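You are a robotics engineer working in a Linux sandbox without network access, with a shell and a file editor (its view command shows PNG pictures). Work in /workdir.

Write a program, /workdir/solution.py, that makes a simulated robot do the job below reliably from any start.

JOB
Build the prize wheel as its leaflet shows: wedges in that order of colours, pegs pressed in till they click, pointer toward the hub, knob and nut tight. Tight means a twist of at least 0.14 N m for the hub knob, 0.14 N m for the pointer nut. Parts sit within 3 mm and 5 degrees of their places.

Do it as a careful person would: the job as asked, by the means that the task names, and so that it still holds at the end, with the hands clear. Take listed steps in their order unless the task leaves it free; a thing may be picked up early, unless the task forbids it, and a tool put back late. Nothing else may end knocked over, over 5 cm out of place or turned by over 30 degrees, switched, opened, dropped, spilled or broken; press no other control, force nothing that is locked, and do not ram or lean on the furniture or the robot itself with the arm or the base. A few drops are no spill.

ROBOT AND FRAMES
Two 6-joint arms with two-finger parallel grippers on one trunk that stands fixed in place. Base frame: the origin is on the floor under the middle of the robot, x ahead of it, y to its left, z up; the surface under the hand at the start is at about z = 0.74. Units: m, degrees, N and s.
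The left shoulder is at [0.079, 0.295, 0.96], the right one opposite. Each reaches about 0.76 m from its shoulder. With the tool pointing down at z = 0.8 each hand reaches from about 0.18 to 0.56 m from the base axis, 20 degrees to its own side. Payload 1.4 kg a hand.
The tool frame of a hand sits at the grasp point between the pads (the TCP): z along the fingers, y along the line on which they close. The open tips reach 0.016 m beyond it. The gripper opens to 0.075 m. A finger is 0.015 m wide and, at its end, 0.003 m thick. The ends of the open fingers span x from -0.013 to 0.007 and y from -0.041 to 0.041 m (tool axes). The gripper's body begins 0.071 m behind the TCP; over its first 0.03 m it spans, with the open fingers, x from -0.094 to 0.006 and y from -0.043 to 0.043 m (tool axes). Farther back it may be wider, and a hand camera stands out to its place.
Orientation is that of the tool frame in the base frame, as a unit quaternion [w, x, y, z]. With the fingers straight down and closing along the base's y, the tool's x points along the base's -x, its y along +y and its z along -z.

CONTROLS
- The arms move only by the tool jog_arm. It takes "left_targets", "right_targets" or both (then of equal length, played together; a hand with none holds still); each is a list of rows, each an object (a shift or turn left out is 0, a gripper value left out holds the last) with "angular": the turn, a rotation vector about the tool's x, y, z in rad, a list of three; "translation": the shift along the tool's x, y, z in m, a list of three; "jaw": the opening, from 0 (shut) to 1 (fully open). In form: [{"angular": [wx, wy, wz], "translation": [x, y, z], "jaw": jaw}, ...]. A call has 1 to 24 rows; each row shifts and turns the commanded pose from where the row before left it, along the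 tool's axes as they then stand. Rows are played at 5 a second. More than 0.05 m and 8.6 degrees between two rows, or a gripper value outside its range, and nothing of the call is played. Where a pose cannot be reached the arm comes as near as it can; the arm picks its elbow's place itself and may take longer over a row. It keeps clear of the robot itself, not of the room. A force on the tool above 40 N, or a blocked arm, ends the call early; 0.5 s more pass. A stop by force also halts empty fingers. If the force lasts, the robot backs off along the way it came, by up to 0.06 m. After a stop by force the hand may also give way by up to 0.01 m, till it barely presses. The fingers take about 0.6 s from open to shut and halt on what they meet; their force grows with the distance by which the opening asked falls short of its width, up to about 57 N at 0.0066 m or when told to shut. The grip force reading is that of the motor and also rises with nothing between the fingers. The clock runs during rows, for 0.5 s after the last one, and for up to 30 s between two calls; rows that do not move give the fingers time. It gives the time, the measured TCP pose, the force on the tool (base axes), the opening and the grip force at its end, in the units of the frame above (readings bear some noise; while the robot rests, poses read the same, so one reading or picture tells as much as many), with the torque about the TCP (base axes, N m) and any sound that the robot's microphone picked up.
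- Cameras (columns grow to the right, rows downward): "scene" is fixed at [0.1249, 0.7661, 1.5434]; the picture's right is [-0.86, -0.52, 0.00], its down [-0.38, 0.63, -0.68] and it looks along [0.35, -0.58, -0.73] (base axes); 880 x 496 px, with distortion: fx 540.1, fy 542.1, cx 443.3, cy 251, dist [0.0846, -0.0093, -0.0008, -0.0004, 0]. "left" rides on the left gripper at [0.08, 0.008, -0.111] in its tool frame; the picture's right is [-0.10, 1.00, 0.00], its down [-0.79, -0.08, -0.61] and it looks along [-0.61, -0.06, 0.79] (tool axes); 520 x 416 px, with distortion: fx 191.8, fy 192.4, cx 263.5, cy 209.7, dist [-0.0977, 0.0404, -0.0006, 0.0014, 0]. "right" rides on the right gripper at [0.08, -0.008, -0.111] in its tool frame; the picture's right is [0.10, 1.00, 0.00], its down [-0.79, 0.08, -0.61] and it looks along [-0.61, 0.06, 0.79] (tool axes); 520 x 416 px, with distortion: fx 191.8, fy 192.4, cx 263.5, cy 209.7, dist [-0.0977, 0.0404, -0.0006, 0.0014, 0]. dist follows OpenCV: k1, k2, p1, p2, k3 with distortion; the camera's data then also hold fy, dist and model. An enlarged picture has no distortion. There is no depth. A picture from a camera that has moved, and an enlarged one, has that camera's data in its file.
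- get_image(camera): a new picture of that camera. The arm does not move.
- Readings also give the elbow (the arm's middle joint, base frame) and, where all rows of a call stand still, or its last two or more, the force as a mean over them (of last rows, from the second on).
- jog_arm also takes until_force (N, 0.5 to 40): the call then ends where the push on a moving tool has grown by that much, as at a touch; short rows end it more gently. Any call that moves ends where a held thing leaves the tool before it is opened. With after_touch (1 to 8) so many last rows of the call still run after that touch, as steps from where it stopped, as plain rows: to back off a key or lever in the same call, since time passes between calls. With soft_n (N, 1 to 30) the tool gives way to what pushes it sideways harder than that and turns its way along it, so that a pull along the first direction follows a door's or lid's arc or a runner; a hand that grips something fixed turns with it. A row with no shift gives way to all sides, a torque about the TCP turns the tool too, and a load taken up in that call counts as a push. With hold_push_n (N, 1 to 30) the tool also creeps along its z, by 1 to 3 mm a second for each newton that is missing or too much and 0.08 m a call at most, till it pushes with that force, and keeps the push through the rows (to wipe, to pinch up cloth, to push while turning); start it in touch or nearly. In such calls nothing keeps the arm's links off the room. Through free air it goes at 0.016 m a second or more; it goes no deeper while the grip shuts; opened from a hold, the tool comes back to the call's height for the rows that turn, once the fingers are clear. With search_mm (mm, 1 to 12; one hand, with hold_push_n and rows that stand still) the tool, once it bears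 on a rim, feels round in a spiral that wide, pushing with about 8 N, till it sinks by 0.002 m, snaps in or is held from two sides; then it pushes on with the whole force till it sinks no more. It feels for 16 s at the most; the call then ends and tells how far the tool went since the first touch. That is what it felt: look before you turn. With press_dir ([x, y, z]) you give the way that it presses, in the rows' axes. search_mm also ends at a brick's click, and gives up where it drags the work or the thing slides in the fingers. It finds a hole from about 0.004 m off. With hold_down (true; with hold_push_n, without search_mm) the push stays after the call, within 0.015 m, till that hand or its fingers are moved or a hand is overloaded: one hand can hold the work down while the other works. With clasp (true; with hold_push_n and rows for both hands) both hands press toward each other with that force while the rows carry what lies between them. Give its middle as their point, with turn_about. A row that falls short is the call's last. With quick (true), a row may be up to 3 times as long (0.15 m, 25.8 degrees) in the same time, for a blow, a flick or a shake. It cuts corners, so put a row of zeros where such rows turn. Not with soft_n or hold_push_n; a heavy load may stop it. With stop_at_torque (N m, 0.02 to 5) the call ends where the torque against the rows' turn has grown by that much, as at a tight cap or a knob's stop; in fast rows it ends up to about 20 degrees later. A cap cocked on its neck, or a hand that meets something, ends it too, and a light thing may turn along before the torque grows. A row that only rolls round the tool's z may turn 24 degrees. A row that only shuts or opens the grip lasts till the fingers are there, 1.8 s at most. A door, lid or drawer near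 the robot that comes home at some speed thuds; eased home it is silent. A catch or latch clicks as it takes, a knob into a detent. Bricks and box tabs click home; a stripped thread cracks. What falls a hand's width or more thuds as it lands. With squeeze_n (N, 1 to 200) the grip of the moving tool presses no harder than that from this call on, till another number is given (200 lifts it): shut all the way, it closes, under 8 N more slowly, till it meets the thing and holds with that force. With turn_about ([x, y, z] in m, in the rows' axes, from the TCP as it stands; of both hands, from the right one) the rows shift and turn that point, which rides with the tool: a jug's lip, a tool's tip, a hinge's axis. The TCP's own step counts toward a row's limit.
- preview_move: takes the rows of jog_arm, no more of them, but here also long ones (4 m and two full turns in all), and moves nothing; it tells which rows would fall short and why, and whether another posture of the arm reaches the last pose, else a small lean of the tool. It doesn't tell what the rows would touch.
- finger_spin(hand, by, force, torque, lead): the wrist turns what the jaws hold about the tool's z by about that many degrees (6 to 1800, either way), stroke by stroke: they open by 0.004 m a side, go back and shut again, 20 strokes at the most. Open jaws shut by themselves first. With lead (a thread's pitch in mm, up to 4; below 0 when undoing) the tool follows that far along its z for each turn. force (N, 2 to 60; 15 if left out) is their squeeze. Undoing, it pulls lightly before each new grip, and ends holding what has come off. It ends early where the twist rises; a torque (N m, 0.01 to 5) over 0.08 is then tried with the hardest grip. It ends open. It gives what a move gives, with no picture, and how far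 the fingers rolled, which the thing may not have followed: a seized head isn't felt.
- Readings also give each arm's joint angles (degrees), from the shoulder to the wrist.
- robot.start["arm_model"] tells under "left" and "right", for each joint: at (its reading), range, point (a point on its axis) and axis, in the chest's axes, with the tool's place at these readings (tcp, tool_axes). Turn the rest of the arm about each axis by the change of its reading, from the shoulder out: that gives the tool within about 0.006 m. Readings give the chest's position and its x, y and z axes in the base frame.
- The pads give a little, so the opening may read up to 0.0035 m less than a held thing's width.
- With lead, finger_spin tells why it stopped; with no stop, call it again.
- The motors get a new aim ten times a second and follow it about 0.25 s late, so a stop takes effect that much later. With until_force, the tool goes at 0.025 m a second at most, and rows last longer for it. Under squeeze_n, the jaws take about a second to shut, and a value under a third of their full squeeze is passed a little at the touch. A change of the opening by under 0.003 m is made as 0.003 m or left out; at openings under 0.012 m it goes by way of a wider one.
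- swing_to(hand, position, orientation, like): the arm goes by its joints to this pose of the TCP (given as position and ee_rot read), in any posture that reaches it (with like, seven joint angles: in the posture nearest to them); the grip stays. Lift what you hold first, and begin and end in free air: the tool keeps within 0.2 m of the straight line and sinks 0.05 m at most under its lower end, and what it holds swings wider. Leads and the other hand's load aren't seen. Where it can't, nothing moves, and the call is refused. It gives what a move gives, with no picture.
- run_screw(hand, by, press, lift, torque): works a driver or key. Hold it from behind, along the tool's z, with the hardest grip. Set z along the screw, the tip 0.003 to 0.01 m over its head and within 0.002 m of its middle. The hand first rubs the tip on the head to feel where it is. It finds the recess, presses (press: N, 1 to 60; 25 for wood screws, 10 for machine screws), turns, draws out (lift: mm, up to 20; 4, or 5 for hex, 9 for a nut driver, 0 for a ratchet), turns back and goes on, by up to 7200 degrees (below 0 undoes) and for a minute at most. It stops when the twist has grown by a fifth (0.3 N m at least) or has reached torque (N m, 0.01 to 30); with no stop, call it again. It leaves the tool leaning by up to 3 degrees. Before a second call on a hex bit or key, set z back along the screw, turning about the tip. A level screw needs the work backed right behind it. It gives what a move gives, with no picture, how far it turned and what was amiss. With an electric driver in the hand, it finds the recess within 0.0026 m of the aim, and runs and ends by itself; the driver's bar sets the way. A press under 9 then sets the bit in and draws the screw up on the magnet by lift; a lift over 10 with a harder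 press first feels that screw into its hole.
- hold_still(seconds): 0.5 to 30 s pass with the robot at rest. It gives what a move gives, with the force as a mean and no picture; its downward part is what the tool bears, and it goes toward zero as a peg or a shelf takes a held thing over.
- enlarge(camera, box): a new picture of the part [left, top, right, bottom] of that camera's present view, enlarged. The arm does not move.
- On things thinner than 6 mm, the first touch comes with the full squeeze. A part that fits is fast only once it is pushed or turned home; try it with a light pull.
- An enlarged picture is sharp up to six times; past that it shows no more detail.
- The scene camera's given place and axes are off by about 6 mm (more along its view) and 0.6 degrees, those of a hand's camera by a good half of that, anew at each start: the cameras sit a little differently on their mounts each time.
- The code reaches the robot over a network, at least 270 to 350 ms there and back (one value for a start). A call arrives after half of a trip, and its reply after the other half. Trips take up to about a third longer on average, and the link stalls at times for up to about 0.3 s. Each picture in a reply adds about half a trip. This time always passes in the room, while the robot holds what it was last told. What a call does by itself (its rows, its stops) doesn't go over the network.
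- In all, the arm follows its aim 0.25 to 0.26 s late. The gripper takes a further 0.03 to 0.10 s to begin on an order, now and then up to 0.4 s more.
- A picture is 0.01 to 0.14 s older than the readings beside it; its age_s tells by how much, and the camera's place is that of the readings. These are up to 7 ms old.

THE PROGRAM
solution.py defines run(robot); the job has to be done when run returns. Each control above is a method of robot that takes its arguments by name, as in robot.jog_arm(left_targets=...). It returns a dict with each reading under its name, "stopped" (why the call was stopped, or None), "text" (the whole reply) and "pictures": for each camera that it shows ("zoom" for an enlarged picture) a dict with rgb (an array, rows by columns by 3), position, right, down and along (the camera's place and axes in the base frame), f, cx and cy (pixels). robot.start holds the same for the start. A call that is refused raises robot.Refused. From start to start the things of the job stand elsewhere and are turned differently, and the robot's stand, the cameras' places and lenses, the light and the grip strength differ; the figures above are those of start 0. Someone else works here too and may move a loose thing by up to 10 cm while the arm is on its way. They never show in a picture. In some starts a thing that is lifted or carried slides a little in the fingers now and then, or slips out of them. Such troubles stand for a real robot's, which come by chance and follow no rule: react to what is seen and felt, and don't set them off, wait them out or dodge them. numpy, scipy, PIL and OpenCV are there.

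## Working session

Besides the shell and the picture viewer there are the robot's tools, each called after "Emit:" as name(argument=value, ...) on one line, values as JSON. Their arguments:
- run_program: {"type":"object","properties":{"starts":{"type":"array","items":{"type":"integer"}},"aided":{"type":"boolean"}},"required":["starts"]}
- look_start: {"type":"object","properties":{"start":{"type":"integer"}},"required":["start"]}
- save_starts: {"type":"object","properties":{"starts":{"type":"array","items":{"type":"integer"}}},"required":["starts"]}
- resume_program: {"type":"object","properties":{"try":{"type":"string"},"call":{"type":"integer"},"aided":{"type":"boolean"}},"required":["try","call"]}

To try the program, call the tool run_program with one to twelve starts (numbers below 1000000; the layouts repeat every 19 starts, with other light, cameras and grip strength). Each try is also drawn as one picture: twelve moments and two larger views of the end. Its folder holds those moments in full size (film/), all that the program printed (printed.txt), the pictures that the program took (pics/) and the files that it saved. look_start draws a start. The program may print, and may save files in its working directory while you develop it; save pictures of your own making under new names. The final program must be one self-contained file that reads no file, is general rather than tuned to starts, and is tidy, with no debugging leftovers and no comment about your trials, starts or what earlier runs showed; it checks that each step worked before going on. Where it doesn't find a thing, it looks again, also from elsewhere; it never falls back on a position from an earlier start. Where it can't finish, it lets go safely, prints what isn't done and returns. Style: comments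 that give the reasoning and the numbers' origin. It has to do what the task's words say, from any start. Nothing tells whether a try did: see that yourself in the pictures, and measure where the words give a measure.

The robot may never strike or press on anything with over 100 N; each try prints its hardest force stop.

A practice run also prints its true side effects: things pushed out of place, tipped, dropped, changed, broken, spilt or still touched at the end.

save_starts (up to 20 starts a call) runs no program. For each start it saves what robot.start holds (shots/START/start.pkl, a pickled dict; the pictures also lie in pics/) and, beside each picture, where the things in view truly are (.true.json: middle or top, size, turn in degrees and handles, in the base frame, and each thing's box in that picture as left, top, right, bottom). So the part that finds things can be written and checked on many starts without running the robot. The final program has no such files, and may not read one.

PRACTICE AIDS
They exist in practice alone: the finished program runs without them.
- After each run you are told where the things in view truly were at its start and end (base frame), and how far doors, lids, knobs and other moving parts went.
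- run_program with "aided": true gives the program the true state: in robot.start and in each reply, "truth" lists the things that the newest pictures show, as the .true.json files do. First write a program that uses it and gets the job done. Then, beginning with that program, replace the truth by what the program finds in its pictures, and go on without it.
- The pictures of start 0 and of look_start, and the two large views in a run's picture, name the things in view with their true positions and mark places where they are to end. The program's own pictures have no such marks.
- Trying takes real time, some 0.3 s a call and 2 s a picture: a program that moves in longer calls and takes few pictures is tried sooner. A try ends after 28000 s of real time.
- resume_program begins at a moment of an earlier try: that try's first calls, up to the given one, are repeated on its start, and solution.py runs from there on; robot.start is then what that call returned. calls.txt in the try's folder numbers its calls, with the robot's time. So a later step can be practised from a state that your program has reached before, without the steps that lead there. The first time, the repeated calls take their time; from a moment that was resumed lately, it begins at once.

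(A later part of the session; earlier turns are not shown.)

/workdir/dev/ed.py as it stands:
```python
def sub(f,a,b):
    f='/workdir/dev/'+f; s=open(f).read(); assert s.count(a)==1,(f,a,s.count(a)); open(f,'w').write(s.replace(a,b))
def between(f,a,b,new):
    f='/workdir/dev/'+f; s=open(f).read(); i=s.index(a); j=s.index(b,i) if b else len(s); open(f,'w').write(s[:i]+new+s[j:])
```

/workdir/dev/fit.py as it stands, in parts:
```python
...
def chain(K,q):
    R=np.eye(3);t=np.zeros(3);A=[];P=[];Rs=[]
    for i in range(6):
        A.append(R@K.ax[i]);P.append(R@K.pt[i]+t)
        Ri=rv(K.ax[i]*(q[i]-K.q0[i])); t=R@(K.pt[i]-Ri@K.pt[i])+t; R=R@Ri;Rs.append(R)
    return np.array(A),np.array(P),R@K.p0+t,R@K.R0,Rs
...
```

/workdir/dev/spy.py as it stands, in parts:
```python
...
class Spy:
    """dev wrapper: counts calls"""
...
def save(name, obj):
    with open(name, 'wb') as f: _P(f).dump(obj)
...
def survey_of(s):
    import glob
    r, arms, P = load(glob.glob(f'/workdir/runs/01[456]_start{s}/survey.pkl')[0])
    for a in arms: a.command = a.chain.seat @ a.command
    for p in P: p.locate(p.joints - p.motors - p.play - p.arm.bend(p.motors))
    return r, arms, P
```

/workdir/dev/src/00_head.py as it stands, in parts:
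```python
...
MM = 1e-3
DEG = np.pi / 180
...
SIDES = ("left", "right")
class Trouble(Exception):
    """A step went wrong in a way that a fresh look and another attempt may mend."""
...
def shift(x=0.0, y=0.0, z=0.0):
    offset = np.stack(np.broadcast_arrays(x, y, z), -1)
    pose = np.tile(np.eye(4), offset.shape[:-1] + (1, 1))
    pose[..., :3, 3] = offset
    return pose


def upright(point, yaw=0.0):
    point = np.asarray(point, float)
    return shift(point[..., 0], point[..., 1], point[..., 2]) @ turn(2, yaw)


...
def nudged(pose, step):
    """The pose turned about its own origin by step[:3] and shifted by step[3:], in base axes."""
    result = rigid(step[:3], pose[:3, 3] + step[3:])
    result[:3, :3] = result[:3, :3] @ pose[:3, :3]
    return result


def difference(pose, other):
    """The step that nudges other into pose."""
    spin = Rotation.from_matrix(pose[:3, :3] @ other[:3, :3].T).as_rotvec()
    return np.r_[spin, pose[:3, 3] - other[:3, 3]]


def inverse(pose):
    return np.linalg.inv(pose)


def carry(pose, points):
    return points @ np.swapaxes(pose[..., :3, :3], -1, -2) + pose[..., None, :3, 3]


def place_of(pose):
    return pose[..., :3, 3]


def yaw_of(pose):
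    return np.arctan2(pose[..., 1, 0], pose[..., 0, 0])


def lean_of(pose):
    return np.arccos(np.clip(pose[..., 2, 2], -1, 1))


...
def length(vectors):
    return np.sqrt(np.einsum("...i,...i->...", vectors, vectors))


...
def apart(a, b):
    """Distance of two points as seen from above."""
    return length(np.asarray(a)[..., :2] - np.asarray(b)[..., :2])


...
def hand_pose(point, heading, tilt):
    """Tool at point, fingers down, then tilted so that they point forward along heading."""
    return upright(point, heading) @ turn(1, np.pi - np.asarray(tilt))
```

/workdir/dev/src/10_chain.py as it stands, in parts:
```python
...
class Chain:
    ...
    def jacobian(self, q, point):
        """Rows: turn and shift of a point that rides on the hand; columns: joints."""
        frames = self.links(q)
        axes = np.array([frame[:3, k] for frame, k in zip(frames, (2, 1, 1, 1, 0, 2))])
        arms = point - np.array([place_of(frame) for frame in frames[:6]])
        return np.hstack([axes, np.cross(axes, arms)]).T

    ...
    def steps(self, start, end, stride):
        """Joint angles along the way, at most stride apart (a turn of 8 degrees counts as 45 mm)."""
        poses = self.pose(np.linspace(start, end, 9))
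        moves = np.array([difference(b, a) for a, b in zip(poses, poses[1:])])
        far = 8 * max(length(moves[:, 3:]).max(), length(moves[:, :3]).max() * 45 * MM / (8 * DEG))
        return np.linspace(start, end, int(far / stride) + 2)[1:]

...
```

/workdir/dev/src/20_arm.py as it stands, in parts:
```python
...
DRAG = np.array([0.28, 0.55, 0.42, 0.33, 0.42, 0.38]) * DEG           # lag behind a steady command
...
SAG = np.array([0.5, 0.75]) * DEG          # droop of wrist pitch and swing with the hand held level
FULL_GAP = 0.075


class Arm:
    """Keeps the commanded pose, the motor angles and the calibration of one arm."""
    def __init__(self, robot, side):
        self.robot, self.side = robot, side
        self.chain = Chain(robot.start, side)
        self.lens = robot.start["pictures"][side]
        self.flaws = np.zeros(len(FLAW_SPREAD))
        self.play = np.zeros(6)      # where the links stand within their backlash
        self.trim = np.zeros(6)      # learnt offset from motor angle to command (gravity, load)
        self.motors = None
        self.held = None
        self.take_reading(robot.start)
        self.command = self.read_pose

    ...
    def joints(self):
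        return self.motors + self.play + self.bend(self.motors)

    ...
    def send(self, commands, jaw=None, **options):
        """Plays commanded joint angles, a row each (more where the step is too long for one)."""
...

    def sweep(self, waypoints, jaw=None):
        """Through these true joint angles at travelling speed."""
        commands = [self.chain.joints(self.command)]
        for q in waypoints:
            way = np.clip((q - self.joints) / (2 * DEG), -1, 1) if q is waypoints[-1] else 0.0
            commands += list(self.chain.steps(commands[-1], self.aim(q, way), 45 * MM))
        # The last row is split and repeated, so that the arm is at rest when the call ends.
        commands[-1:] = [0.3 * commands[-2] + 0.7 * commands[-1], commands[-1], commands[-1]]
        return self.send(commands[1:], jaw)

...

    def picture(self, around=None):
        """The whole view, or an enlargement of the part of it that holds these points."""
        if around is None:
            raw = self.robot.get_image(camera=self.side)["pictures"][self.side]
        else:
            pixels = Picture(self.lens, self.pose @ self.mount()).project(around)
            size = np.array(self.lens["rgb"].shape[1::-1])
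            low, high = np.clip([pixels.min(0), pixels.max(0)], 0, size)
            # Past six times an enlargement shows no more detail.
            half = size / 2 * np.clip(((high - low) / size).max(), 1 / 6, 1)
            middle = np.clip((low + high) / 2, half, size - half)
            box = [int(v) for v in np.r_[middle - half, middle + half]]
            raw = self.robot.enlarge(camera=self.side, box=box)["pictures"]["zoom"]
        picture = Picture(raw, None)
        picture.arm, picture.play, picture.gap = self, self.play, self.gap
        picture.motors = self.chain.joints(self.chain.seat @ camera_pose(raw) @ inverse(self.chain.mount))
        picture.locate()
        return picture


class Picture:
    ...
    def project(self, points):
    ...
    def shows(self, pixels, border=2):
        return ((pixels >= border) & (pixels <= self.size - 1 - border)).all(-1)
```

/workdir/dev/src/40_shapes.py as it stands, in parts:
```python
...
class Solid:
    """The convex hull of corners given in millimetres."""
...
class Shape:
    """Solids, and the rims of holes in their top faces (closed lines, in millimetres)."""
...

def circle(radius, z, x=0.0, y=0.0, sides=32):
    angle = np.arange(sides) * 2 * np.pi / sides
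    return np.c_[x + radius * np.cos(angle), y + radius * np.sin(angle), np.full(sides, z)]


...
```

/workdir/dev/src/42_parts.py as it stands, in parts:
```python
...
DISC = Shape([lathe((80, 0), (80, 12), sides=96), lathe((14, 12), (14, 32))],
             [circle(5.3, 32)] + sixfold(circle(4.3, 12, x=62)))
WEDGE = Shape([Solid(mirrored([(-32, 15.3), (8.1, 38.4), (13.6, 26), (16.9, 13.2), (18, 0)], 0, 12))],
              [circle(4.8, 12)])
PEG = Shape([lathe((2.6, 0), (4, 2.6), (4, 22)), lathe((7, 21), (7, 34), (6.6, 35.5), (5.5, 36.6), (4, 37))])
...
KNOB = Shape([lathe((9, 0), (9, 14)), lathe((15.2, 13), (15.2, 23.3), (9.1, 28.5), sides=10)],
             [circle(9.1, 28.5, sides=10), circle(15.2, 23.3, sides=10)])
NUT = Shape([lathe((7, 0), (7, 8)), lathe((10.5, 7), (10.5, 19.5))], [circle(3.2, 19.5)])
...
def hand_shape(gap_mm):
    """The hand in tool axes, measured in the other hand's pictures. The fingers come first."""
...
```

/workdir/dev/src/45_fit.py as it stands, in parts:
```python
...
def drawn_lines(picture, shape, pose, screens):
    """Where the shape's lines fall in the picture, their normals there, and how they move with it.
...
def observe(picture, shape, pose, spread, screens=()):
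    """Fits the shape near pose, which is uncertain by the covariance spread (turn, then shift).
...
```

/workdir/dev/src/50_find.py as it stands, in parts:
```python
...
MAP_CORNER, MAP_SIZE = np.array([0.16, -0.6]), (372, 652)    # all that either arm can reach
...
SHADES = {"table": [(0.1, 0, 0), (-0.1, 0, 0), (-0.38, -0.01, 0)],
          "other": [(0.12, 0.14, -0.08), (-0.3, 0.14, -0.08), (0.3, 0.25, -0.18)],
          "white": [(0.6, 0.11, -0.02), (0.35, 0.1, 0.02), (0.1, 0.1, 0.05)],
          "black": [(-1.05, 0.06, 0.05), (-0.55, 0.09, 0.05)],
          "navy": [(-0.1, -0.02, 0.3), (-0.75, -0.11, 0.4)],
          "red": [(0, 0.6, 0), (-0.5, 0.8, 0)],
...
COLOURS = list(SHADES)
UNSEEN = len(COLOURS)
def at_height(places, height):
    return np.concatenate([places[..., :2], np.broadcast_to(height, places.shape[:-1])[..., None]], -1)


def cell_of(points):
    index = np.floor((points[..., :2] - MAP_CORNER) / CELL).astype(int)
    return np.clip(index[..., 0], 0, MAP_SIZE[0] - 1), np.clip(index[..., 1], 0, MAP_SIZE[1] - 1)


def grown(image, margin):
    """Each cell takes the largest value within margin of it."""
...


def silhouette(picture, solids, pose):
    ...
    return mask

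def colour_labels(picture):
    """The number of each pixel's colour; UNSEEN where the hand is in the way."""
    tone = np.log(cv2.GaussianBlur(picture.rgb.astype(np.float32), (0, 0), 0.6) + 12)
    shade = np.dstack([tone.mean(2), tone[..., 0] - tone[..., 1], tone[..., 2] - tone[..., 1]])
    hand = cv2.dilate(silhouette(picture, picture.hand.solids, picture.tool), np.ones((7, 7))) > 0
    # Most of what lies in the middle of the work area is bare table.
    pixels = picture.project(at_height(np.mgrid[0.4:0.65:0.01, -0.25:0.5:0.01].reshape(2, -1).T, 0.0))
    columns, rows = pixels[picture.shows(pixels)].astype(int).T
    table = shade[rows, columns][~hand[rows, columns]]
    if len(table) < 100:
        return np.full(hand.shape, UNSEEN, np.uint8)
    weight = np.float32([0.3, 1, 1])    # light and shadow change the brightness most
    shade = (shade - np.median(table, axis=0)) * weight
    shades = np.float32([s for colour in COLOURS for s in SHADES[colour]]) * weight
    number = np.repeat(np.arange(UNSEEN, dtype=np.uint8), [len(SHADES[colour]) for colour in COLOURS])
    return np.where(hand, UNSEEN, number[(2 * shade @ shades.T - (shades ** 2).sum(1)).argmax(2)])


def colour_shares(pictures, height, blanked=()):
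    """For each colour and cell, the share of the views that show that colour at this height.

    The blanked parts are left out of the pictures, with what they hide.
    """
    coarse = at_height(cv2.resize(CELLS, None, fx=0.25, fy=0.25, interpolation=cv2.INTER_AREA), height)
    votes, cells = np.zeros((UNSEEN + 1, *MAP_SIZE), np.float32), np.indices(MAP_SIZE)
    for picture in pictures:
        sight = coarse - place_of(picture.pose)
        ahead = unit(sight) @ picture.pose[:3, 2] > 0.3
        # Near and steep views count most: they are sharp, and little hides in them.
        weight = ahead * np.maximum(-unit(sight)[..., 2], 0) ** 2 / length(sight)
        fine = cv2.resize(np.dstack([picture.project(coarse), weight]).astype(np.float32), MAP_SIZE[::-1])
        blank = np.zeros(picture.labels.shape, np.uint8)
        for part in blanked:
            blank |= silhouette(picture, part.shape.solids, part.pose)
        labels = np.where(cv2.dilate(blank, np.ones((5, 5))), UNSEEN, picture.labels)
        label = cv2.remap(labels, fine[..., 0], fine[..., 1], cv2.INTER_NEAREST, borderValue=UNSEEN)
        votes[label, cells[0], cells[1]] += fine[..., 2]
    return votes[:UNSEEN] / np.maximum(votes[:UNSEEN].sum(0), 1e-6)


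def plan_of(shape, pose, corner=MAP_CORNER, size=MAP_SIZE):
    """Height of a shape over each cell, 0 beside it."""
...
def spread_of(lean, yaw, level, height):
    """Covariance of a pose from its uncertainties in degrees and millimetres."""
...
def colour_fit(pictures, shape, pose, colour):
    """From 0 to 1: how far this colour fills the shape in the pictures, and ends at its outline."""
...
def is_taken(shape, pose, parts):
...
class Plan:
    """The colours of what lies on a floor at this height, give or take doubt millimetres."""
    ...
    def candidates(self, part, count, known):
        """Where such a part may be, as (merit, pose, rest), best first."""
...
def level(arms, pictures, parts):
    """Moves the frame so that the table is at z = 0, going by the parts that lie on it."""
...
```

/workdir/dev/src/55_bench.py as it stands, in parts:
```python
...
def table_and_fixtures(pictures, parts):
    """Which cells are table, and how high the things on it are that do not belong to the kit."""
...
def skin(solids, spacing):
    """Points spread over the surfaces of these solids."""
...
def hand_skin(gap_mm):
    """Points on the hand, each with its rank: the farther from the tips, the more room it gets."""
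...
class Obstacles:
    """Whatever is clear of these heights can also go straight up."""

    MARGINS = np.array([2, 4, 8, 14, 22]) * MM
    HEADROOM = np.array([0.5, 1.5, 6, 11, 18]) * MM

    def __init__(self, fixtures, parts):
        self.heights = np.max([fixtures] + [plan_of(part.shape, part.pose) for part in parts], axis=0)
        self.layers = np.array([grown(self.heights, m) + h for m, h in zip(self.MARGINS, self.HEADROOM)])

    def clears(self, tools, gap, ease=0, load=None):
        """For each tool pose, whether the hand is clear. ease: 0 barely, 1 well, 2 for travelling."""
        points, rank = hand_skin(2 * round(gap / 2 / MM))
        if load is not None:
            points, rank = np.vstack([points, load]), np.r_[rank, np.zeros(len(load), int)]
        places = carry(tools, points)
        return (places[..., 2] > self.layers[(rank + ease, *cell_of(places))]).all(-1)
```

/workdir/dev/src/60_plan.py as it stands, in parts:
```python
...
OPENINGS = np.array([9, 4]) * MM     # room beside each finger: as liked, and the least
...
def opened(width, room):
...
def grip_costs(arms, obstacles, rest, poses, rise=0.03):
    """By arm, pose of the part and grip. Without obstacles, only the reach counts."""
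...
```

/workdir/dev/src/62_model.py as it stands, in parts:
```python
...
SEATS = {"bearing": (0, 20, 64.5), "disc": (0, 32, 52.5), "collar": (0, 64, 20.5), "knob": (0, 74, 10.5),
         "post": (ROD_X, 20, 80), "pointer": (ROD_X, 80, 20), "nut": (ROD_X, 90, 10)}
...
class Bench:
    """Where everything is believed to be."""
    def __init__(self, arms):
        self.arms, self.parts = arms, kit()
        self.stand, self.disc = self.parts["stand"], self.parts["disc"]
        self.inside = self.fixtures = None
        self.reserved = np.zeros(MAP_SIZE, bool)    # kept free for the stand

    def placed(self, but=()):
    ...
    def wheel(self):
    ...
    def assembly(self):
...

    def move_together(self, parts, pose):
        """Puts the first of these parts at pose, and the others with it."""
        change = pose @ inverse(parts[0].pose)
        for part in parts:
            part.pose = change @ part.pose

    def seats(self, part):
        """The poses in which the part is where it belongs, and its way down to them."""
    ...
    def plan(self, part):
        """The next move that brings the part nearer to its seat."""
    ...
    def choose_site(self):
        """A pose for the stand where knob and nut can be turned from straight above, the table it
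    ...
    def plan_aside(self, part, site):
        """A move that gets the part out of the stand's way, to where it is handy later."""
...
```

```bash
cd /workdir; cat > dev/e.py <<'EOF'
exec(open('/workdir/dev/ed.py').read())
between('src/50_find.py','def colour_labels(picture):','def colour_shares(','''def shades_of(picture):
    tone = np.log(cv2.GaussianBlur(picture.rgb.astype(np.float32), (0, 0), 0.6) + 12)
    return np.dstack([tone.mean(2), tone[..., 0] - tone[..., 1], tone[..., 2] - tone[..., 1]])


def table_shade(pictures):
    """The table's colour in one camera: most of the middle of the work area is bare table."""
    middle, seen = at_height(np.mgrid[0.4:0.65:0.01, -0.25:0.5:0.01].reshape(2, -1).T, 0.0), []
    for picture in pictures:
        pixels = picture.project(middle)
        columns, rows = pixels[picture.shows(pixels)].astype(int).T
        seen.append(shades_of(picture)[rows, columns])
    return np.median(np.vstack(seen), axis=0)


def colour_labels(picture):
    """The number of each pixel's colour; UNSEEN where the hand is in the way."""
    shade = shades_of(picture) - picture.arm.table_shade
    hand = cv2.dilate(silhouette(picture, picture.hand.solids, picture.tool), np.ones((7, 7))) > 0
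    bare = (length(shade[..., 1:]) < 0.04) & ~hand
    if bare.mean() > 0.03:    # the exposure changes from picture to picture
        shade[..., 0] -= np.median(shade[bare, 0])
    weight = np.float32([0.3, 1, 1])    # light and shadow change the brightness most
    shades = np.float32([s for colour in COLOURS for s in SHADES[colour]]) * weight
    number = np.repeat(np.arange(UNSEEN, dtype=np.uint8), [len(SHADES[colour]) for colour in COLOURS])
    return np.where(hand, UNSEEN, number[(2 * (shade * weight) @ shades.T - (shades ** 2).sum(1)).argmax(2)])


''')
sub('src/20_arm.py',"        self.held = None\n","        self.table_shade = None\n")
sub('src/20_arm.py','FULL_GAP = 0.075\n','''FULL_GAP = 0.075
# Just enough to break each joint loose; shoulder and elbow go opposite ways, which moves the hand least.
SHAKE = np.array([0.3, 0.8, -0.45, 0.35, 0.5, 0.4]) * DEG
''')
between('src/20_arm.py','    def sweep(self','    def picture(self','''    def line(self, start, end, stride):
        """Joint angles along the straight line between two tool poses, held within the limits."""
        step = difference(end, start)
        shares = np.linspace(0, 1, int(max(length(step[3:]), 0.2 * length(step[:3])) / stride) + 2)
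        q = self.chain.joints(np.array([nudged(start, step * share) for share in shares[1:]]))
        return np.clip(q, *(self.chain.limits + [[3 * DEG], [-3 * DEG]]))

    def sweep(self, waypoints, jaw=None):
        """Through these true joint angles at travelling speed."""
        commands = [self.chain.joints(self.command)]
        for q in waypoints:
            commands += list(self.chain.steps(commands[-1], self.aim(q), 40 * MM))
        # The last row is split and repeated, so that the arm is at rest when the call ends.
        commands[-1:] = [0.3 * commands[-2] + 0.7 * commands[-1], commands[-1], commands[-1]]
        return self.send(commands[1:], jaw)

    def glide(self, pose, stride=7 * MM, **options):
        """Along a straight line; each command leads its joint by as much as friction holds it back."""
        path = np.vstack([self.joints, self.line(self.pose, pose, stride)])
        way = np.clip((path[-1] - path[0]) / (0.5 * DEG), -1, 1)
        path = [*path[1:-1], *(path[-1] + share * (path[-2] - path[-1]) for share in (0.5, 0.2, 0))]
        return self.send([self.aim(q, way) for q in path], **options)

    def settle(self, q, point, tolerance):
        """Brings a point of the hand over its place. Stuck joints move only in jumps of some 3 mm, but
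        a fading shake leaves each within 0.15 degrees or so of where the motor pulls it."""
        lever = self.chain.jacobian(q, carry(self.chain.pose(q), point[None])[0])[3:]
        for gain in (0.9, 0.6, 0.4, 0.4, 0.3, 0.3):
            self.send([self.aim(q) + SHAKE * size for size in (2, -1.75, 1.5, -1.25, 1, -0.75, 0.5, 0)])
            error = q - self.joints
            note('settle', lever @ error / MM, error / DEG)  # dev
            if length(lever[:2] @ error) < tolerance and abs(lever[2] @ error) < 2 * MM:
                return
            self.trim = np.clip(self.trim + gain * error, -2 * DEG, 2 * DEG)

    def grip(self, gap, squeeze=200):
        """Opens or shuts the fingers, with the arm's springs let down so that it does not jump."""
        self.send([self.aim(self.joints)], jaw=gap, squeeze_n=squeeze)

''')
sub('src/40_shapes.py','def circle(radius','''def joined(parts):
    """The shape of several parts that move as one, in the axes of the first."""
    members = [(part.shape, inverse(parts[0].pose) @ part.pose) for part in parts]
    return Shape([Solid(carry(pose, solid.corners) / MM) for shape, pose in members for solid in shape.solids],
                 [carry(pose, rim) / MM for shape, pose in members for rim in shape.rims])


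def circle(radius''')
between('src/55_bench.py','    MARGINS =',None,'''    # Room beside and under the hand, by ease and by rank. The last is for travelling, when the soft
    # wrist trails the other joints by up to 15 mm.
    ROOM = np.array([(2, 0.5), (4, 1.5), (8, 6), (14, 11), (25, 20)]) * MM
    LAYER = np.array([(0, 1, 2), (1, 2, 3), (4, 4, 4)])

    def __init__(self, fixtures, parts):
        self.heights = np.max([fixtures] + [plan_of(part.shape, part.pose) for part in parts], axis=0)
        self.layers = np.array([grown(self.heights, beside) + under for beside, under in self.ROOM])

    def clears(self, tools, gap, ease=0, load=None):
        """For each tool pose, whether the hand is clear. ease: 0 barely, 1 well, 2 for travelling."""
        points, rank = hand_skin(2 * round(gap / 2 / MM))
        if load is not None:
            points, rank = np.vstack([points, load]), np.r_[rank, np.zeros(len(load), int)]
        places = carry(tools, points)
        return (places[..., 2] > self.layers[(self.LAYER[ease, rank], *cell_of(places))]).all(-1)
''')
EOF
python dev/e.py
cat > dev/src/70_hands.py <<'EOF'
# ---------------------------------------------------------------------------------------------
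# Looking, taking and putting
# ---------------------------------------------------------------------------------------------

HOVER = 45 * MM     # over a grip: near enough for a sharp look, and the open fingers hide nothing
SQUEEZE = 35        # N
Load = collections.namedtuple("Load", "part pose width")    # the pose is in tool axes


def flattened(pose, height):
    return upright(at_height(place_of(pose), height), yaw_of(pose))


def box_around(point, size):
    return point + size * np.array(list(itertools.product((-1, 1), repeat=3)))


class Hands:
    """Moves one arm at a time, while the other waits at its side."""

    def __init__(self, robot):
        self.arms = [Arm(robot, side) for side in SIDES]
        self.bench = Bench(self.arms)
        self.arm, self.load = self.arms[0], None

    def park(self):
        side = np.sign(self.arm.chain.base[1])
        self.travel(hand_pose([0.25, 0.42 * side, 0.25], 0.3 * side, 0.0), FULL_GAP)

    def use(self, arm):
        if arm is not self.arm:
            self.park()
            self.arm = arm

    def travel(self, goal, gap=None):
        """Straight up as far as needed, across by the joints, and straight down to the goal."""
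        arm, obstacles = self.arm, self.bench.obstacles()
        load = self.load and carry(self.load.pose, skin(self.load.part.shape.solids, 8 * MM))
        for ease, floor in itertools.product((2, 1, 0), np.arange(0.04, 0.27, 0.02)):
            ends = [shift(z=max(floor - pose[2, 3], 0)) @ pose for pose in (arm.pose, goal)]
            up = arm.line(arm.pose, ends[0], 30 * MM)
            down = arm.line(goal, ends[1], 30 * MM)[::-1]
            across = arm.chain.pose(np.vstack([up[-1], arm.chain.steps(up[-1], down[0], 15 * MM)]))
            if obstacles.clears(across, max(arm.gap, gap or 0), ease, load).all():
                break
        else:
            raise Trouble("the hand has no free way")
        note('travel', arm.side, 'ease', ease, 'floor', floor, level=1 + (ease == 2))  # dev
        if not arm.sweep([*up, *down, arm.chain.joints(goal)], gap):
            raise Trouble("the arm was stopped on its way")

    def screens(self, picture, but=()):
        """What may stand between the camera and the thing looked at."""
        things = [(part.shape, part.pose) for part in self.bench.placed(but)]
        things = [thing for thing in things if apart(place_of(thing[1]), place_of(picture.pose)) < 0.35]
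        if self.load and self.load.part not in but:
            things.append((self.load.part.shape, picture.tool @ self.load.pose))
        return [(picture.hand, picture.tool)] + things

    def spot(self, part, spread):
        """A close look at a part. Returns where it is seen, and how sure it is that this is the part."""
        picture = self.arm.picture(box_around(carry(part.pose, part.shape.corners).mean(0), 0.3 * part.shape.size + 6 * MM))
        seen = observe(picture, part.shape, part.pose, spread, self.screens(picture, [part]))
        merit = seen.quality * colour_fit([picture], part.shape, seen.pose, part.colour)
        show(picture, 'spot ' + part.name, part.shape, part.pose, seen, merit)  # dev
        return seen.pose, merit

    def sight(self, parts, point, size, yaw):
        """A look round this point at parts of the assembly that move as one; yaw is their doubt in degrees."""
        bench = self.bench
        picture = self.arm.picture(box_around(point, size))
        pose, shape = flattened(parts[0].pose, bench.height_of(parts[0])), joined(parts)
        seen = observe(picture, shape, pose, spread_of(0.25, yaw, 2, 0.6), self.screens(picture, parts))
        show(picture, 'sight ' + parts[0].name, shape, parts[0].pose, seen, 0)  # dev
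        if seen.quality < 0.35:
            raise Trouble(f"the {parts[0].name} is not where it was")
        # The wheel and the stand turn each by itself, but share the axle.
        step = shift(*at_height(place_of(seen.pose) - place_of(parts[0].pose), 0.0))
        for part in bench.assembly():
            part.pose = part.pose if part in parts else step @ part.pose
        bench.move_together(parts, seen.pose)

    def opening(self, tool, width, part):
        """How wide the fingers may open round the part, with the tool there."""
        wide, narrow = opened(width, OPENINGS)
        return wide if self.bench.obstacles([part]).clears(tool, wide, 1) else narrow

    def reach_for(self, part, tool, gap):
        """Down from above until the open fingers are round the part."""
        arm = self.arm
        top = carry(part.pose, part.shape.corners)[:, 2].max()
        tips = carry(tool, hand_shape(0).corners)[:, 2].min()
        over = shift(z=np.clip(top - tips + 5 * MM, 0, HOVER)) @ tool
        arm.glide(over, 12 * MM, jaw=gap)
        arm.settle(arm.chain.joints(over), np.zeros(3), 1.3 * MM)
        arm.glide(tool, 5 * MM)
        miss = place_of(arm.pose) - place_of(tool)
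        note('reach', part.name, miss / MM)  # dev
        if length(miss) > 4.5 * MM:
            raise Trouble(f"the fingers did not get round the {part.name}")

    def take(self, part, grip):
        arm, width, hold = self.arm, part.rest.widths[grip], part.rest.grips[grip]
        gap = self.opening(part.pose @ hold, width, part)
        self.travel(shift(z=HOVER) @ part.pose @ hold, gap)
        pose, merit = self.spot(part, spread_of(0.5, 0.3 / max(part.shape.size, 0.05), 2.5, 0.8))
        if merit < 0.3:
            part.pose = None
            raise Trouble(f"the {part.name} is not where it was")
        part.pose = pose
        part.pose = part.footing @ part.rest.pose
        self.reach_for(part, part.pose @ hold, gap)
        arm.grip(0.0, SQUEEZE)
        note('gap', arm.gap / MM, 'of', width / MM)  # dev
        # The pads give by up to 3.5 mm.
        if not -4.5 * MM < arm.gap - width < 1.5 * MM:
            arm.grip(gap)
            raise Trouble(f"the fingers did not close on the {part.name}")
        # The fingers have centred the part between them and turned it square to them.
        held = inverse(arm.pose) @ part.pose
        held = shift(y=inverse(hold)[1, 3] - held[1, 3]) @ held
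        self.load, part.pose = Load(part, held, arm.gap), None

    def check_load(self):
        """Looks how the part sits in the fingers."""
        arm, (part, held, width) = self.arm, self.load
        if arm.gap < width - 4 * MM:
            self.load = None
            raise Trouble(f"the {part.name} slipped out of the fingers")
        picture = arm.picture(carry(arm.pose @ held, 1.15 * part.shape.corners - 0.15 * part.shape.corners.mean(0)))
        axes = np.kron(np.eye(2), picture.tool[:3, :3])
        spread = axes @ np.diag(np.array([1 * DEG, 2 * DEG, 2 * DEG, 0.8 * MM, 0.8 * MM, 0.8 * MM]) ** 2) @ axes.T
        seen = observe(picture, part.shape, picture.tool @ held, spread, [(picture.hand, picture.tool)])
        show(picture, 'held ' + part.name, part.shape, picture.tool @ held, seen, 0)  # dev
        if seen.quality < 0.35:
            raise Trouble(f"the {part.name} has shifted in the fingers")
        self.load = Load(part, inverse(picture.tool) @ seen.pose, width)

    def height_over(self, goal):
        """How far the held part still is above this pose."""
        return (self.arm.pose @ self.load.pose)[2, 3] - goal[2, 3]

    def lower(self, goal, step=14 * MM):
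        """Down to the goal and a little beyond. The arm is a spring of some 0.7 N a millimetre, so
        short steps from where it stands keep the push under 10 N. Returns the height left."""
        arm, tool = self.arm, goal @ inverse(self.load.pose)
        while True:
            before = self.height_over(goal)
            aim = max(before - step, -4 * MM)
            arm.glide(shift(z=aim) @ tool, 5 * MM)
            left = self.height_over(goal)
            note('lower', before / MM, '->', left / MM, (place_of(arm.pose @ self.load.pose) - place_of(goal))[:2] / MM, arm.force)  # dev
            if left < 1 * MM or before - left < 2 * MM:
                return left

    def let_go(self, pose):
        """Leaves the held part at this pose and draws the hand up."""
        arm, (part, _, width) = self.arm, self.load
        self.load, part.pose = None, pose
        arm.grip(self.opening(arm.pose, width + 2 * MM, part))
        arm.glide(shift(z=HOVER) @ arm.pose)

    def put_down(self, goal):
        part = self.load.part
        self.travel(shift(z=20 * MM) @ goal @ inverse(self.load.pose))
        self.check_load()
        self.lower(goal)
        self.let_go(self.arm.pose @ self.load.pose)

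    def slide(self, parts, hold, width, path):
        """Takes the first of these parts, with the tool at hold in its axes, and leads it through these poses."""
        arm, part = self.arm, parts[0]
        gap = opened(width, OPENINGS[1] if part.fitted else OPENINGS[0])
        self.reach_for(part, part.pose @ hold, gap)
        arm.grip(0.0, SQUEEZE)
        if abs(arm.gap - width) > 4.5 * MM:
            raise Trouble(f"the fingers did not close on the {part.name}")
        held = inverse(arm.pose) @ part.pose
        for pose in path:
            arm.glide(pose @ hold, 8 * MM)
        note('slid', difference(arm.pose @ held, path[-1]) * 1000)  # dev
        self.bench.move_together(parts, flattened(arm.pose @ held, part.pose[2, 3]))
        arm.grip(gap)
        arm.glide(shift(z=HOVER + 0.01) @ arm.pose)

    def probe(self, goal, entry):
        """Tries to slip the held part onto its shaft or into its hole, which begins entry above the goal.

        Only the shoulder moves for that: however it jerks, the part then keeps to a known arc.
        """
        arm, held = self.arm, self.load.pose
        q = arm.chain.joints(shift(z=entry - 1 * MM) @ goal @ inverse(held))
        per_metre = np.eye(6)[1] / -arm.chain.jacobian(q, place_of(goal))[5, 1]
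        start = q - 7 * MM * per_metre
        arm.glide(arm.chain.pose(start))
        arm.settle(start, place_of(held), 0.7 * MM)
        lead = np.eye(6)[1] * DRAG
        arm.send([arm.aim(start) + lead + depth * MM * per_metre for depth in range(2, 17, 2)])
        note('probe sunk', (entry - self.height_over(goal)) / MM, (place_of(arm.pose @ held) - place_of(goal))[:2] / MM, arm.force)  # dev
        return entry - self.height_over(goal)
EOF
cat > dev/src/80_job.py <<'EOF'
# ---------------------------------------------------------------------------------------------
# The job
# ---------------------------------------------------------------------------------------------

# Views of the table for the left hand (mirrored for the right): x, y, height, heading, tilt. They
# also move every joint widely, which the calibration needs.
SURVEY = [(0.30, 0.42, 0.24, 0, 0), (0.42, 0.50, 0.19, -20, 15), (0.55, 0.36, 0.21, 10, 17),
          (0.42, 0.35, 0.18, -70, 45), (0.36, 0.33, 0.19, 0, -15), (0.40, 0.25, 0.29, -55, 20),
          (0.50, 0.20, 0.19, 10, 15), (0.30, 0.17, 0.23, 50, 5), (0.50, 0.10, 0.23, -10, 30),
          (0.38, 0.08, 0.19, -100, -15), (0.46, -0.02, 0.22, -15, 35), (0.32, 0.05, 0.26, -20, 15),
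          (0.40, 0.22, 0.18, -15, 55)]


class Job(Hands):

    def find(self, plan, parts):
        bench, kinds = self.bench, collections.defaultdict(list)
        for part in sorted(parts, key=lambda part: -part.shape.size):
            kinds[part.shape, part.colour].append(part)
        for alike in kinds.values():
            for merit, pose, rest in plan.candidates(alike[0], len(alike), bench.placed()):
                if alike and merit > 0.3 and not is_taken(alike[0].shape, pose, bench.placed()):
                    part = alike.pop(0)
                    part.pose, part.rest = pose, rest

    def take_stock(self, pictures):
        bench, parts = self.bench, list(self.bench.parts.values())
        for arm in self.arms:
            arm.table_shade = table_shade([picture for picture in pictures if picture.arm is arm])
        self.find(Plan(pictures, 0.0, 7), [part for part in parts if part.shape.size > 0.09])
        level(self.arms, pictures, parts)
        for part in parts:
            part.pose = None
        self.find(Plan(pictures), parts)
        level(self.arms, pictures, parts)
        bench.inside, bench.fixtures = table_and_fixtures(pictures, bench.placed())

    def move_aside(self, part, leg):
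        self.use(leg.arm)
        self.take(part, leg.grip)
        self.put_down(leg.goal)

    def bring_stand(self):
        bench, stand = self.bench, self.bench.stand
        site, bench.reserved, in_way = bench.choose_site()
        while in_way:
            legs = [bench.plan_aside(part, site) for part in in_way]
            k = np.argmin([leg.cost for leg in legs])
            self.move_aside(in_way.pop(k), legs[k])
            checkpoint(self)  # dev
        costs = grip_costs(self.arms, bench.obstacles([stand]), stand.rest, np.array([stand.pose, site])).sum(1)
        side, grip = np.unravel_index(costs.argmin(), costs.shape)
        self.use(self.arms[side])
        hold = stand.rest.grips[grip]
        self.travel(shift(z=HOVER + 0.01) @ stand.pose @ hold, opened(0.01, OPENINGS[0]))
        self.sight([stand], place_of(stand.pose), 0.08, 1)
        self.slide([stand], hold, stand.rest.widths[grip], [site])
        self.sight([stand], place_of(stand.pose), 0.08, 4)
        bench.reserved[:] = False

    def fit(self, part, goal):
        """Brings the held part to its seat."""
        bench, entry = self.bench, self.bench.seats(part)[1]
        on_wheel = part.shape in (WEDGE, PEG) or (part.name in ("collar", "knob"))
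        parts = bench.wheel() if on_wheel else [p for p in bench.assembly() if p not in bench.wheel()]
        anchor = bench.disc if part.shape in (WEDGE, PEG) else bench.stand
        seat = inverse(anchor.pose) @ goal
        for attempt in range(4):
            self.travel(shift(z=entry + 0.025) @ anchor.pose @ seat @ inverse(self.load.pose))
            self.check_load()
            self.sight(parts, place_of(shift(z=entry) @ anchor.pose @ seat), 0.1 if part.shape is DISC else 0.035, 3 if on_wheel else 1)
            goal = anchor.pose @ seat
            if part.shape is WEDGE:
                self.arm.glide(shift(z=16 * MM) @ goal @ shift(3 * MM) @ inverse(self.load.pose))
                self.arm.settle(self.arm.chain.joints(shift(z=16 * MM) @ goal @ shift(3 * MM) @ inverse(self.load.pose)), place_of(self.load.pose), 1 * MM)
                left = self.lower(goal @ shift(3 * MM))
                self.arm.glide(shift(z=-1 * MM) @ goal @ shift(-5 * MM) @ inverse(self.load.pose), 2 * MM)
                note('wedge in', difference(self.arm.pose @ self.load.pose, goal) * 1000)  # dev
                if left < 2.5 * MM:
                    break
            elif self.probe(goal, entry) > 4 * MM:
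                stop = {PEG: 9 * MM, KNOB: 3 * MM, NUT: 3 * MM}.get(part.shape, 0.0)
                if self.lower(shift(z=stop) @ goal) < 2.5 * MM or stop:
                    break
            self.arm.glide(shift(z=entry + 0.025) @ goal @ inverse(self.load.pose))
        else:
            raise Trouble(f"the {part.name} does not go in")
        part.fitted = True
        if part.shape in (KNOB, NUT):
            return
        self.let_go(goal)
        self.spot(part, spread_of(2, 4, 1, 3))

    def step(self, parts):
        bench = self.bench
        while parts := [part for part in parts if not part.fitted]:
            legs = [bench.plan(part) for part in parts]
            k = np.argmin([leg.cost for leg in legs])
            part, leg = parts[k], legs[k]
            note('PLAN', part.name, leg.arm.side, 'cost', leg.cost, 'final', leg.final, 'tilt', (np.pi - lean_of(part.pose @ part.rest.grips[leg.grip])) / DEG)  # dev
            if np.isinf(leg.cost):
                raise Trouble(f"no hand can bring the {part.name} to its place")
            self.use(leg.arm)
            self.take(part, leg.grip)
            self.fit(part, leg.goal) if leg.final else self.put_down(leg.goal)
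            checkpoint(self)  # dev
EOF
cat > dev/e.py <<'EOF'
exec(open('/workdir/dev/ed.py').read())
sub('src/62_model.py','    def move_together(','''    def height_of(self, part):
        """Of the stand, or of the disc on it, as first measured from many sides."""
        return self.floor + (SEATS["disc"][1] * MM if part is self.disc else 0.0)

    def move_together(''')
sub('src/62_model.py',"        self.inside = self.fixtures = None\n","        self.inside = self.fixtures = None\n        self.floor = 0.0\n")
EOF
python dev/e.py
cat >> dev/spy.py <<'EOF'
DEV = {'level': 1, 'n': 0, 'pics': [], 'robot': None, 'ck': 0}
def fmt(v):
    if isinstance(v, (float, np.floating)): return '%.2f' % v
    if isinstance(v, np.ndarray): return '[' + ' '.join('%.1f' % u for u in v.ravel()) + ']'
    return str(v)
def note(*a, level=1):
    line = '#%d ' % (DEV['robot'].n if DEV['robot'] else 0) + ' '.join(map(fmt, a))
    with open('log.txt', 'a') as f: f.write(line + '\n')
def show(picture, name, shape, before, seen, merit):
    d = difference(seen.pose, before)
    note(name, 'q', seen.quality, 'merit', float(merit), d[:3] / DEG, d[3:] / MM)
    im = picture.rgb.copy()
    for u, v in drawn_lines(picture, shape, seen.pose, [(picture.hand, picture.tool)])[0]: cv2.circle(im, (int(u * 16), int(v * 16)), 12, (0, 255, 0), -1, cv2.LINE_AA, 4)
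    n = DEV['robot'].n
    cv2.putText(im, '%d %s %.2f' % (n, name, seen.quality), (4, 20), 0, .7, (255, 255, 0), 2)
    os.makedirs('fits', exist_ok=True); cv2.imwrite('fits/%04d.jpg' % n, im[:, :, ::-1])
def checkpoint(job):
    for a in job.arms: a.reply = None
    os.makedirs('ck', exist_ok=True); B = job.bench
    state = dict(arms=[{k: v for k, v in a.__dict__.items() if k not in ('robot', 'lens')} for a in job.arms], arm=job.arms.index(job.arm),
                 parts={k: (p.pose, p.rests.index(p.rest), p.fitted, {u: v for u, v in p.__dict__.items() if u not in ('name', 'shape', 'colour', 'period', 'rests', 'rest', 'pose', 'fitted')}) for k, p in B.parts.items()},
                 bench={k: (v.astype(np.float16) if getattr(v, 'dtype', None) in (np.float32, np.float64) and v.shape == MAP_SIZE else v) for k, v in B.__dict__.items() if k not in ('arms', 'parts', 'stand', 'disc')},
                 load=job.load and (job.load.part.name, *job.load[1:]), lens=[{k: v for k, v in a.lens.items() if k != 'rgb'} for a in job.arms],
                 rest={k: v for k, v in job.__dict__.items() if k not in ('arms', 'arm', 'bench', 'load')})
    save('ck/%d.pkl' % DEV['robot'].n, state); note('CHECKPOINT')
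def restore(robot, run, n):
    s = load(f'/workdir/runs/{run}/ck/{n}.pkl'); robot = DEV['robot'] = Spy(robot, n)
    job = Job.__new__(Job); job.arms = []; job.__dict__.update(s['rest'])
    for d, lens in zip(s['arms'], s['lens']):
        a = Arm.__new__(Arm); a.__dict__.update(d); a.robot = robot; a.lens = dict(lens, rgb=np.zeros((416, 520, 3), np.uint8)); job.arms.append(a)
    job.arm = job.arms[s['arm']]; B = job.bench = Bench(job.arms)
    B.__dict__.update({k: (v.astype(np.float32) if getattr(v, 'dtype', None) == np.float16 else v) for k, v in s['bench'].items()})
    for k, (pose, rest, fitted, more) in s['parts'].items(): p = B.parts[k]; p.pose, p.rest, p.fitted = pose, p.rests[rest], fitted; p.__dict__.update(more)
    job.load = s['load'] and Load(B.parts[s['load'][0]], *s['load'][1:])
    return job
def after_survey(robot, s):
    old, arms, P = survey_of(s); robot = DEV['robot'] = Spy(robot, old.n)
    for a in arms: a.robot = robot
    job = Job.__new__(Job); job.arms = arms; job.arm = arms[1]; job.load = None; job.bench = Bench(arms)
    job.take_stock(P); checkpoint(job)
    return job
EOF
cat > dev/x4.py <<'EOF'
def run(robot):
    job = after_survey(robot, 1); P = job.bench.parts
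    try:
        job.bring_stand(); checkpoint(job)
        job.step([P['bearing']]); job.step([P['disc']])
    finally:
        note('END')
EOF
python dev/build.py dev/spy.py dev/x4.py
```

```text
(no output)
```

Emit:
resume_program(try="014_start1", call=55)

```text
start 1: the program crashed; ended at 278 s after 81 calls; force stops 0; side effects: none; picture: runs/019_start1/film.png
truly, at the start (base frame, m): wheel stand middle [0.54, -0.081, 0.79], turned -90.0 degrees; thrust bearing middle [0.303, 0.042, 0.746], turned 5.0 degrees; wheel disc middle [0.596, 0.203, 0.756], turned 154.0 degrees; prize wedge middle [0.563, -0.271, 0.746], turned 106.0 degrees; prize wedge middle [0.349, -0.373, 0.746], turned 12.0 degrees; prize wedge middle [0.439, -0.36, 0.746], turned 18.0 degrees; prize wedge middle [0.34, -0.266, 0.746], turned -167.0 degrees; prize wedge middle [0.536, -0.399, 0.746], turned -113.0 degrees; prize wedge middle [0.429, -0.255, 0.746], turned -175.0 degrees; hub collar middle [0.355, -0.189, 0.745], turned 147.0 degrees; pointer post middle [0.388, -0.066, 0.77], turned 37.0 degrees; pointer middle [0.429, 0.139, 0.745], turned -164.0 degrees; wheel peg middle [0.327, -0.04, 0.747], turned 144.0 degrees; wheel peg middle [0.557, 0.063, 0.747], turned 164.0 degrees; wheel peg middle [0.414, 0.249, 0.747], turned 85.0 degrees; wheel peg middle [0.4, -0.167, 0.747], turned 159.0 degrees
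truly, at the end (base frame, m): wheel stand middle [0.494, -0.119, 0.79], turned -86.0 degrees; thrust bearing middle [0.492, -0.093, 0.767], turned -52.0 degrees; wheel disc middle [0.596, 0.203, 0.756], turned 154.0 degrees; prize wedge middle [0.563, -0.271, 0.746], turned 106.0 degrees; prize wedge middle [0.349, -0.373, 0.746], turned 12.0 degrees; prize wedge middle [0.439, -0.36, 0.746], turned 18.0 degrees; prize wedge middle [0.34, -0.266, 0.746], turned -167.0 degrees; prize wedge middle [0.536, -0.399, 0.746], turned -113.0 degrees; prize wedge middle [0.429, -0.255, 0.746], turned -175.0 degrees; hub collar middle [0.355, -0.189, 0.745], turned 147.0 degrees; pointer post middle [0.388, -0.066, 0.77], turned 37.0 degrees; pointer middle [0.429, 0.139, 0.745], turned -164.0 degrees; wheel peg middle [0.327, -0.04, 0.747], turned 144.0 degrees; wheel peg middle [0.557, 0.063, 0.747], turned 164.0 degrees; wheel peg middle [0.414, 0.249, 0.747], turned 85.0 degrees; wheel peg middle [0.509, -0.328, 0.747], turned 7.0 degrees
Traceback (most recent call last):
  File "solution.py", line 1786, in run
    job.step([P['bearing']]); job.step([P['disc']])
                              ~~~~~~~~^^^^^^^^^^^^^
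  File "solution.py", line 1702, in step
    self.take(part, leg.grip)
    ~~~~~~~~~^^^^^^^^^^^^^^^^
  File "solution.py", line 1508, in take
    self.reach_for(part, part.pose @ hold, gap)
    ~~~~~~~~~~~~~~^^^^^^^^^^^^^^^^^^^^^^^^^^^^^
  File "solution.py", line 1496, in reach_for
    raise Trouble(f"the fingers did not get round the {part.name}")
<run_path>.Trouble: the fingers did not get round the disc
```

```bash
cd /workdir; cat runs/019_start1/log.txt; cat > dev/fits.py <<'EOF'
import sys,glob,cv2,numpy as np
run=glob.glob(f'/workdir/runs/{sys.argv[1]}*')[0];a,b=int(sys.argv[2]),int(sys.argv[3]);cols=int(sys.argv[4]) if len(sys.argv)>4 else 4
F=[f for f in sorted(glob.glob(run+'/fits/*.jpg')) if a<=int(f[-8:-4])<=b][:16]
w=min(520,1600//cols);I=[cv2.resize(cv2.imread(f),(w,w*4//5),interpolation=cv2.INTER_AREA) for f in F]
while len(I)%cols: I.append(I[0]*0)
cv2.imwrite('/workdir/dev/a.png',np.vstack([np.hstack(I[i:i+cols]) for i in range(0,len(I),cols)]))
EOF
python dev/fits.py 019 0 999
```

```text
#55 CHECKPOINT
#55 travel right ease 2 floor 0.10
#57 spot nut q 0.70 merit 0.57 [-0.0 -0.2 -4.8] [0.0 -0.0 0.6]
#59 settle [1.4 0.4 1.0] [0.0 -0.1 -0.0 -0.2 0.2 0.1]
#60 settle [-0.0 0.2 1.1] [0.0 -0.2 0.1 0.0 0.0 -0.0]
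#61 reach nut [1.8 0.6 3.0]
#62 gap 20.50 of 21.00
#62 travel right ease 2 floor 0.06
#64 held nut q 0.70 merit 0.00 [0.4 -0.5 -0.1] [0.6 -1.3 -0.4]
#65 lower 26.22 -> 17.21 [0.9 1.5] [-4.2 -5.3 0.4]
#66 lower 17.21 -> 7.07 [1.5 1.8] [-3.0 -3.4 1.5]
#67 lower 7.07 -> -0.09 [2.7 2.6] [-2.8 -4.1 2.2]
#69 CHECKPOINT
#69 travel right ease 2 floor 0.10
#71 spot peg 1 q 0.90 merit 0.85 [-0.1 0.0 -0.2] [0.5 0.5 -0.1]
#73 settle [0.2 -0.0 1.8] [-0.1 -0.3 -0.0 0.2 -0.2 -0.1]
#74 reach peg 1 [1.9 1.0 1.7]
#75 gap 12.60 of 14.00
#75 travel right ease 2 floor 0.08
#78 held peg 1 q 0.79 merit 0.00 [0.1 0.0 -0.5] [-1.1 -1.1 0.7]
#79 lower 29.26 -> 15.33 [0.6 -0.2] [-2.7 0.3 1.6]
#80 lower 15.33 -> 1.16 [1.6 -0.3] [-4.5 1.2 1.0]
#81 lower 1.16 -> 0.69 [1.8 -0.4] [0.3 0.3 2.9]
#83 CHECKPOINT
#83 travel right ease 2 floor 0.14
#85 sight stand q 0.65 merit 0.00 [0.1 -0.3 0.1] [1.5 1.2 1.6]
#87 settle [-0.9 1.8 4.3] [0.2 0.0 -1.0 1.0 -0.1 -0.2]
#88 settle [-0.2 0.2 -2.8] [0.1 0.2 0.3 -0.4 0.0 -0.1]
#89 settle [-1.1 -0.2 -0.4] [0.0 -0.4 0.8 -0.3 -0.0 0.0]
#90 reach stand [1.4 0.8 2.1]
#92 slid [37.0 -49.5 15.2 15.1 14.4 1.4]
#95 sight stand q 0.68 merit 0.00 [0.0 -0.3 3.1] [-2.4 -2.3 -0.8]
#95 CHECKPOINT
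#95 PLAN bearing right cost 2.08 final True tilt 7.77
#95 travel right ease 2 floor 0.14
#97 spot bearing q 0.64 merit 0.46 [0.2 0.1 0.4] [0.6 1.3 0.4]
#99 settle [-1.6 -0.9 0.7] [0.0 -0.5 0.8 -0.4 -0.2 0.1]
#100 settle [-0.1 -0.4 0.0] [0.0 0.0 -0.0 0.1 0.1 -0.0]
#101 reach bearing [0.5 0.8 4.3]
#102 gap 30.20 of 32.00
#102 travel right ease 2 floor 0.10
#104 held bearing q 0.86 merit 0.00 [-0.4 1.4 -0.0] [0.9 -0.9 -0.1]
#105 sight stand q 0.79 merit 0.00 [0.3 0.3 0.4] [-0.8 1.4 -0.2]
#107 settle [0.3 -0.4 1.2] [-0.0 -0.2 0.1 -0.0 0.1 0.0]
#108 probe sunk 2.60 [-0.3 -0.9] [-0.4 -0.1 1.6]
#109 travel right ease 2 floor 0.04
#111 held bearing q 0.86 merit 0.00 [-0.0 -0.1 -0.0] [0.1 0.0 -0.1]
#112 sight stand q 0.77 merit 0.00 [0.0 0.1 -0.0] [1.4 -1.4 0.3]
#114 settle [1.8 -1.7 0.7] [-0.3 0.2 -0.5 0.3 -0.0 -0.1]
#115 settle [0.7 -0.6 -1.0] [-0.1 -0.0 0.3 -0.4 0.1 0.1]
#116 settle [0.8 0.9 1.9] [0.1 -0.1 -0.2 0.0 0.0 -0.0]
#117 settle [-0.3 0.5 -1.2] [0.1 -0.1 0.4 -0.4 -0.0 -0.0]
#118 probe sunk 4.47 [-0.1 -0.8] [-3.4 -1.1 0.3]
#119 lower 60.03 -> 49.77 [0.0 -0.7] [3.7 1.6 0.6]
#120 lower 49.77 -> 39.26 [0.5 -0.7] [-2.1 -0.5 0.1]
#121 lower 39.26 -> 28.81 [0.5 -0.5] [0.9 -0.8 0.7]
#122 lower 28.81 -> 19.32 [0.5 -0.6] [-0.3 -0.5 1.4]
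#123 lower 19.32 -> 8.96 [0.5 -0.4] [-3.4 -1.1 0.5]
#124 lower 8.96 -> 0.76 [0.6 -0.4] [-0.4 -0.1 1.6]
#127 spot bearing q 0.79 merit 0.65 [0.3 -1.3 -0.0] [0.3 0.5 -0.8]
#127 CHECKPOINT
#127 PLAN disc left cost 0.85 final True tilt 31.21
#127 travel right ease 2 floor 0.12
#128 travel left ease 2 floor 0.04
#130 spot disc q 0.86 merit 0.79 [-0.1 0.1 0.0] [1.0 -0.1 0.5]
#132 settle [1.0 -1.0 0.9] [-0.1 -0.0 -0.1 -0.1 -0.1 -0.3]
#133 settle [1.3 -1.0 1.5] [-0.1 -0.1 -0.1 -0.2 0.1 0.1]
#134 settle [1.2 -0.5 2.5] [-0.0 -0.1 -0.5 0.4 -0.1 0.0]
#135 settle [0.2 -0.6 0.9] [-0.0 -0.1 -0.1 0.1 0.0 0.0]
#136 reach disc [1.5 0.2 4.2]
#136 END
```

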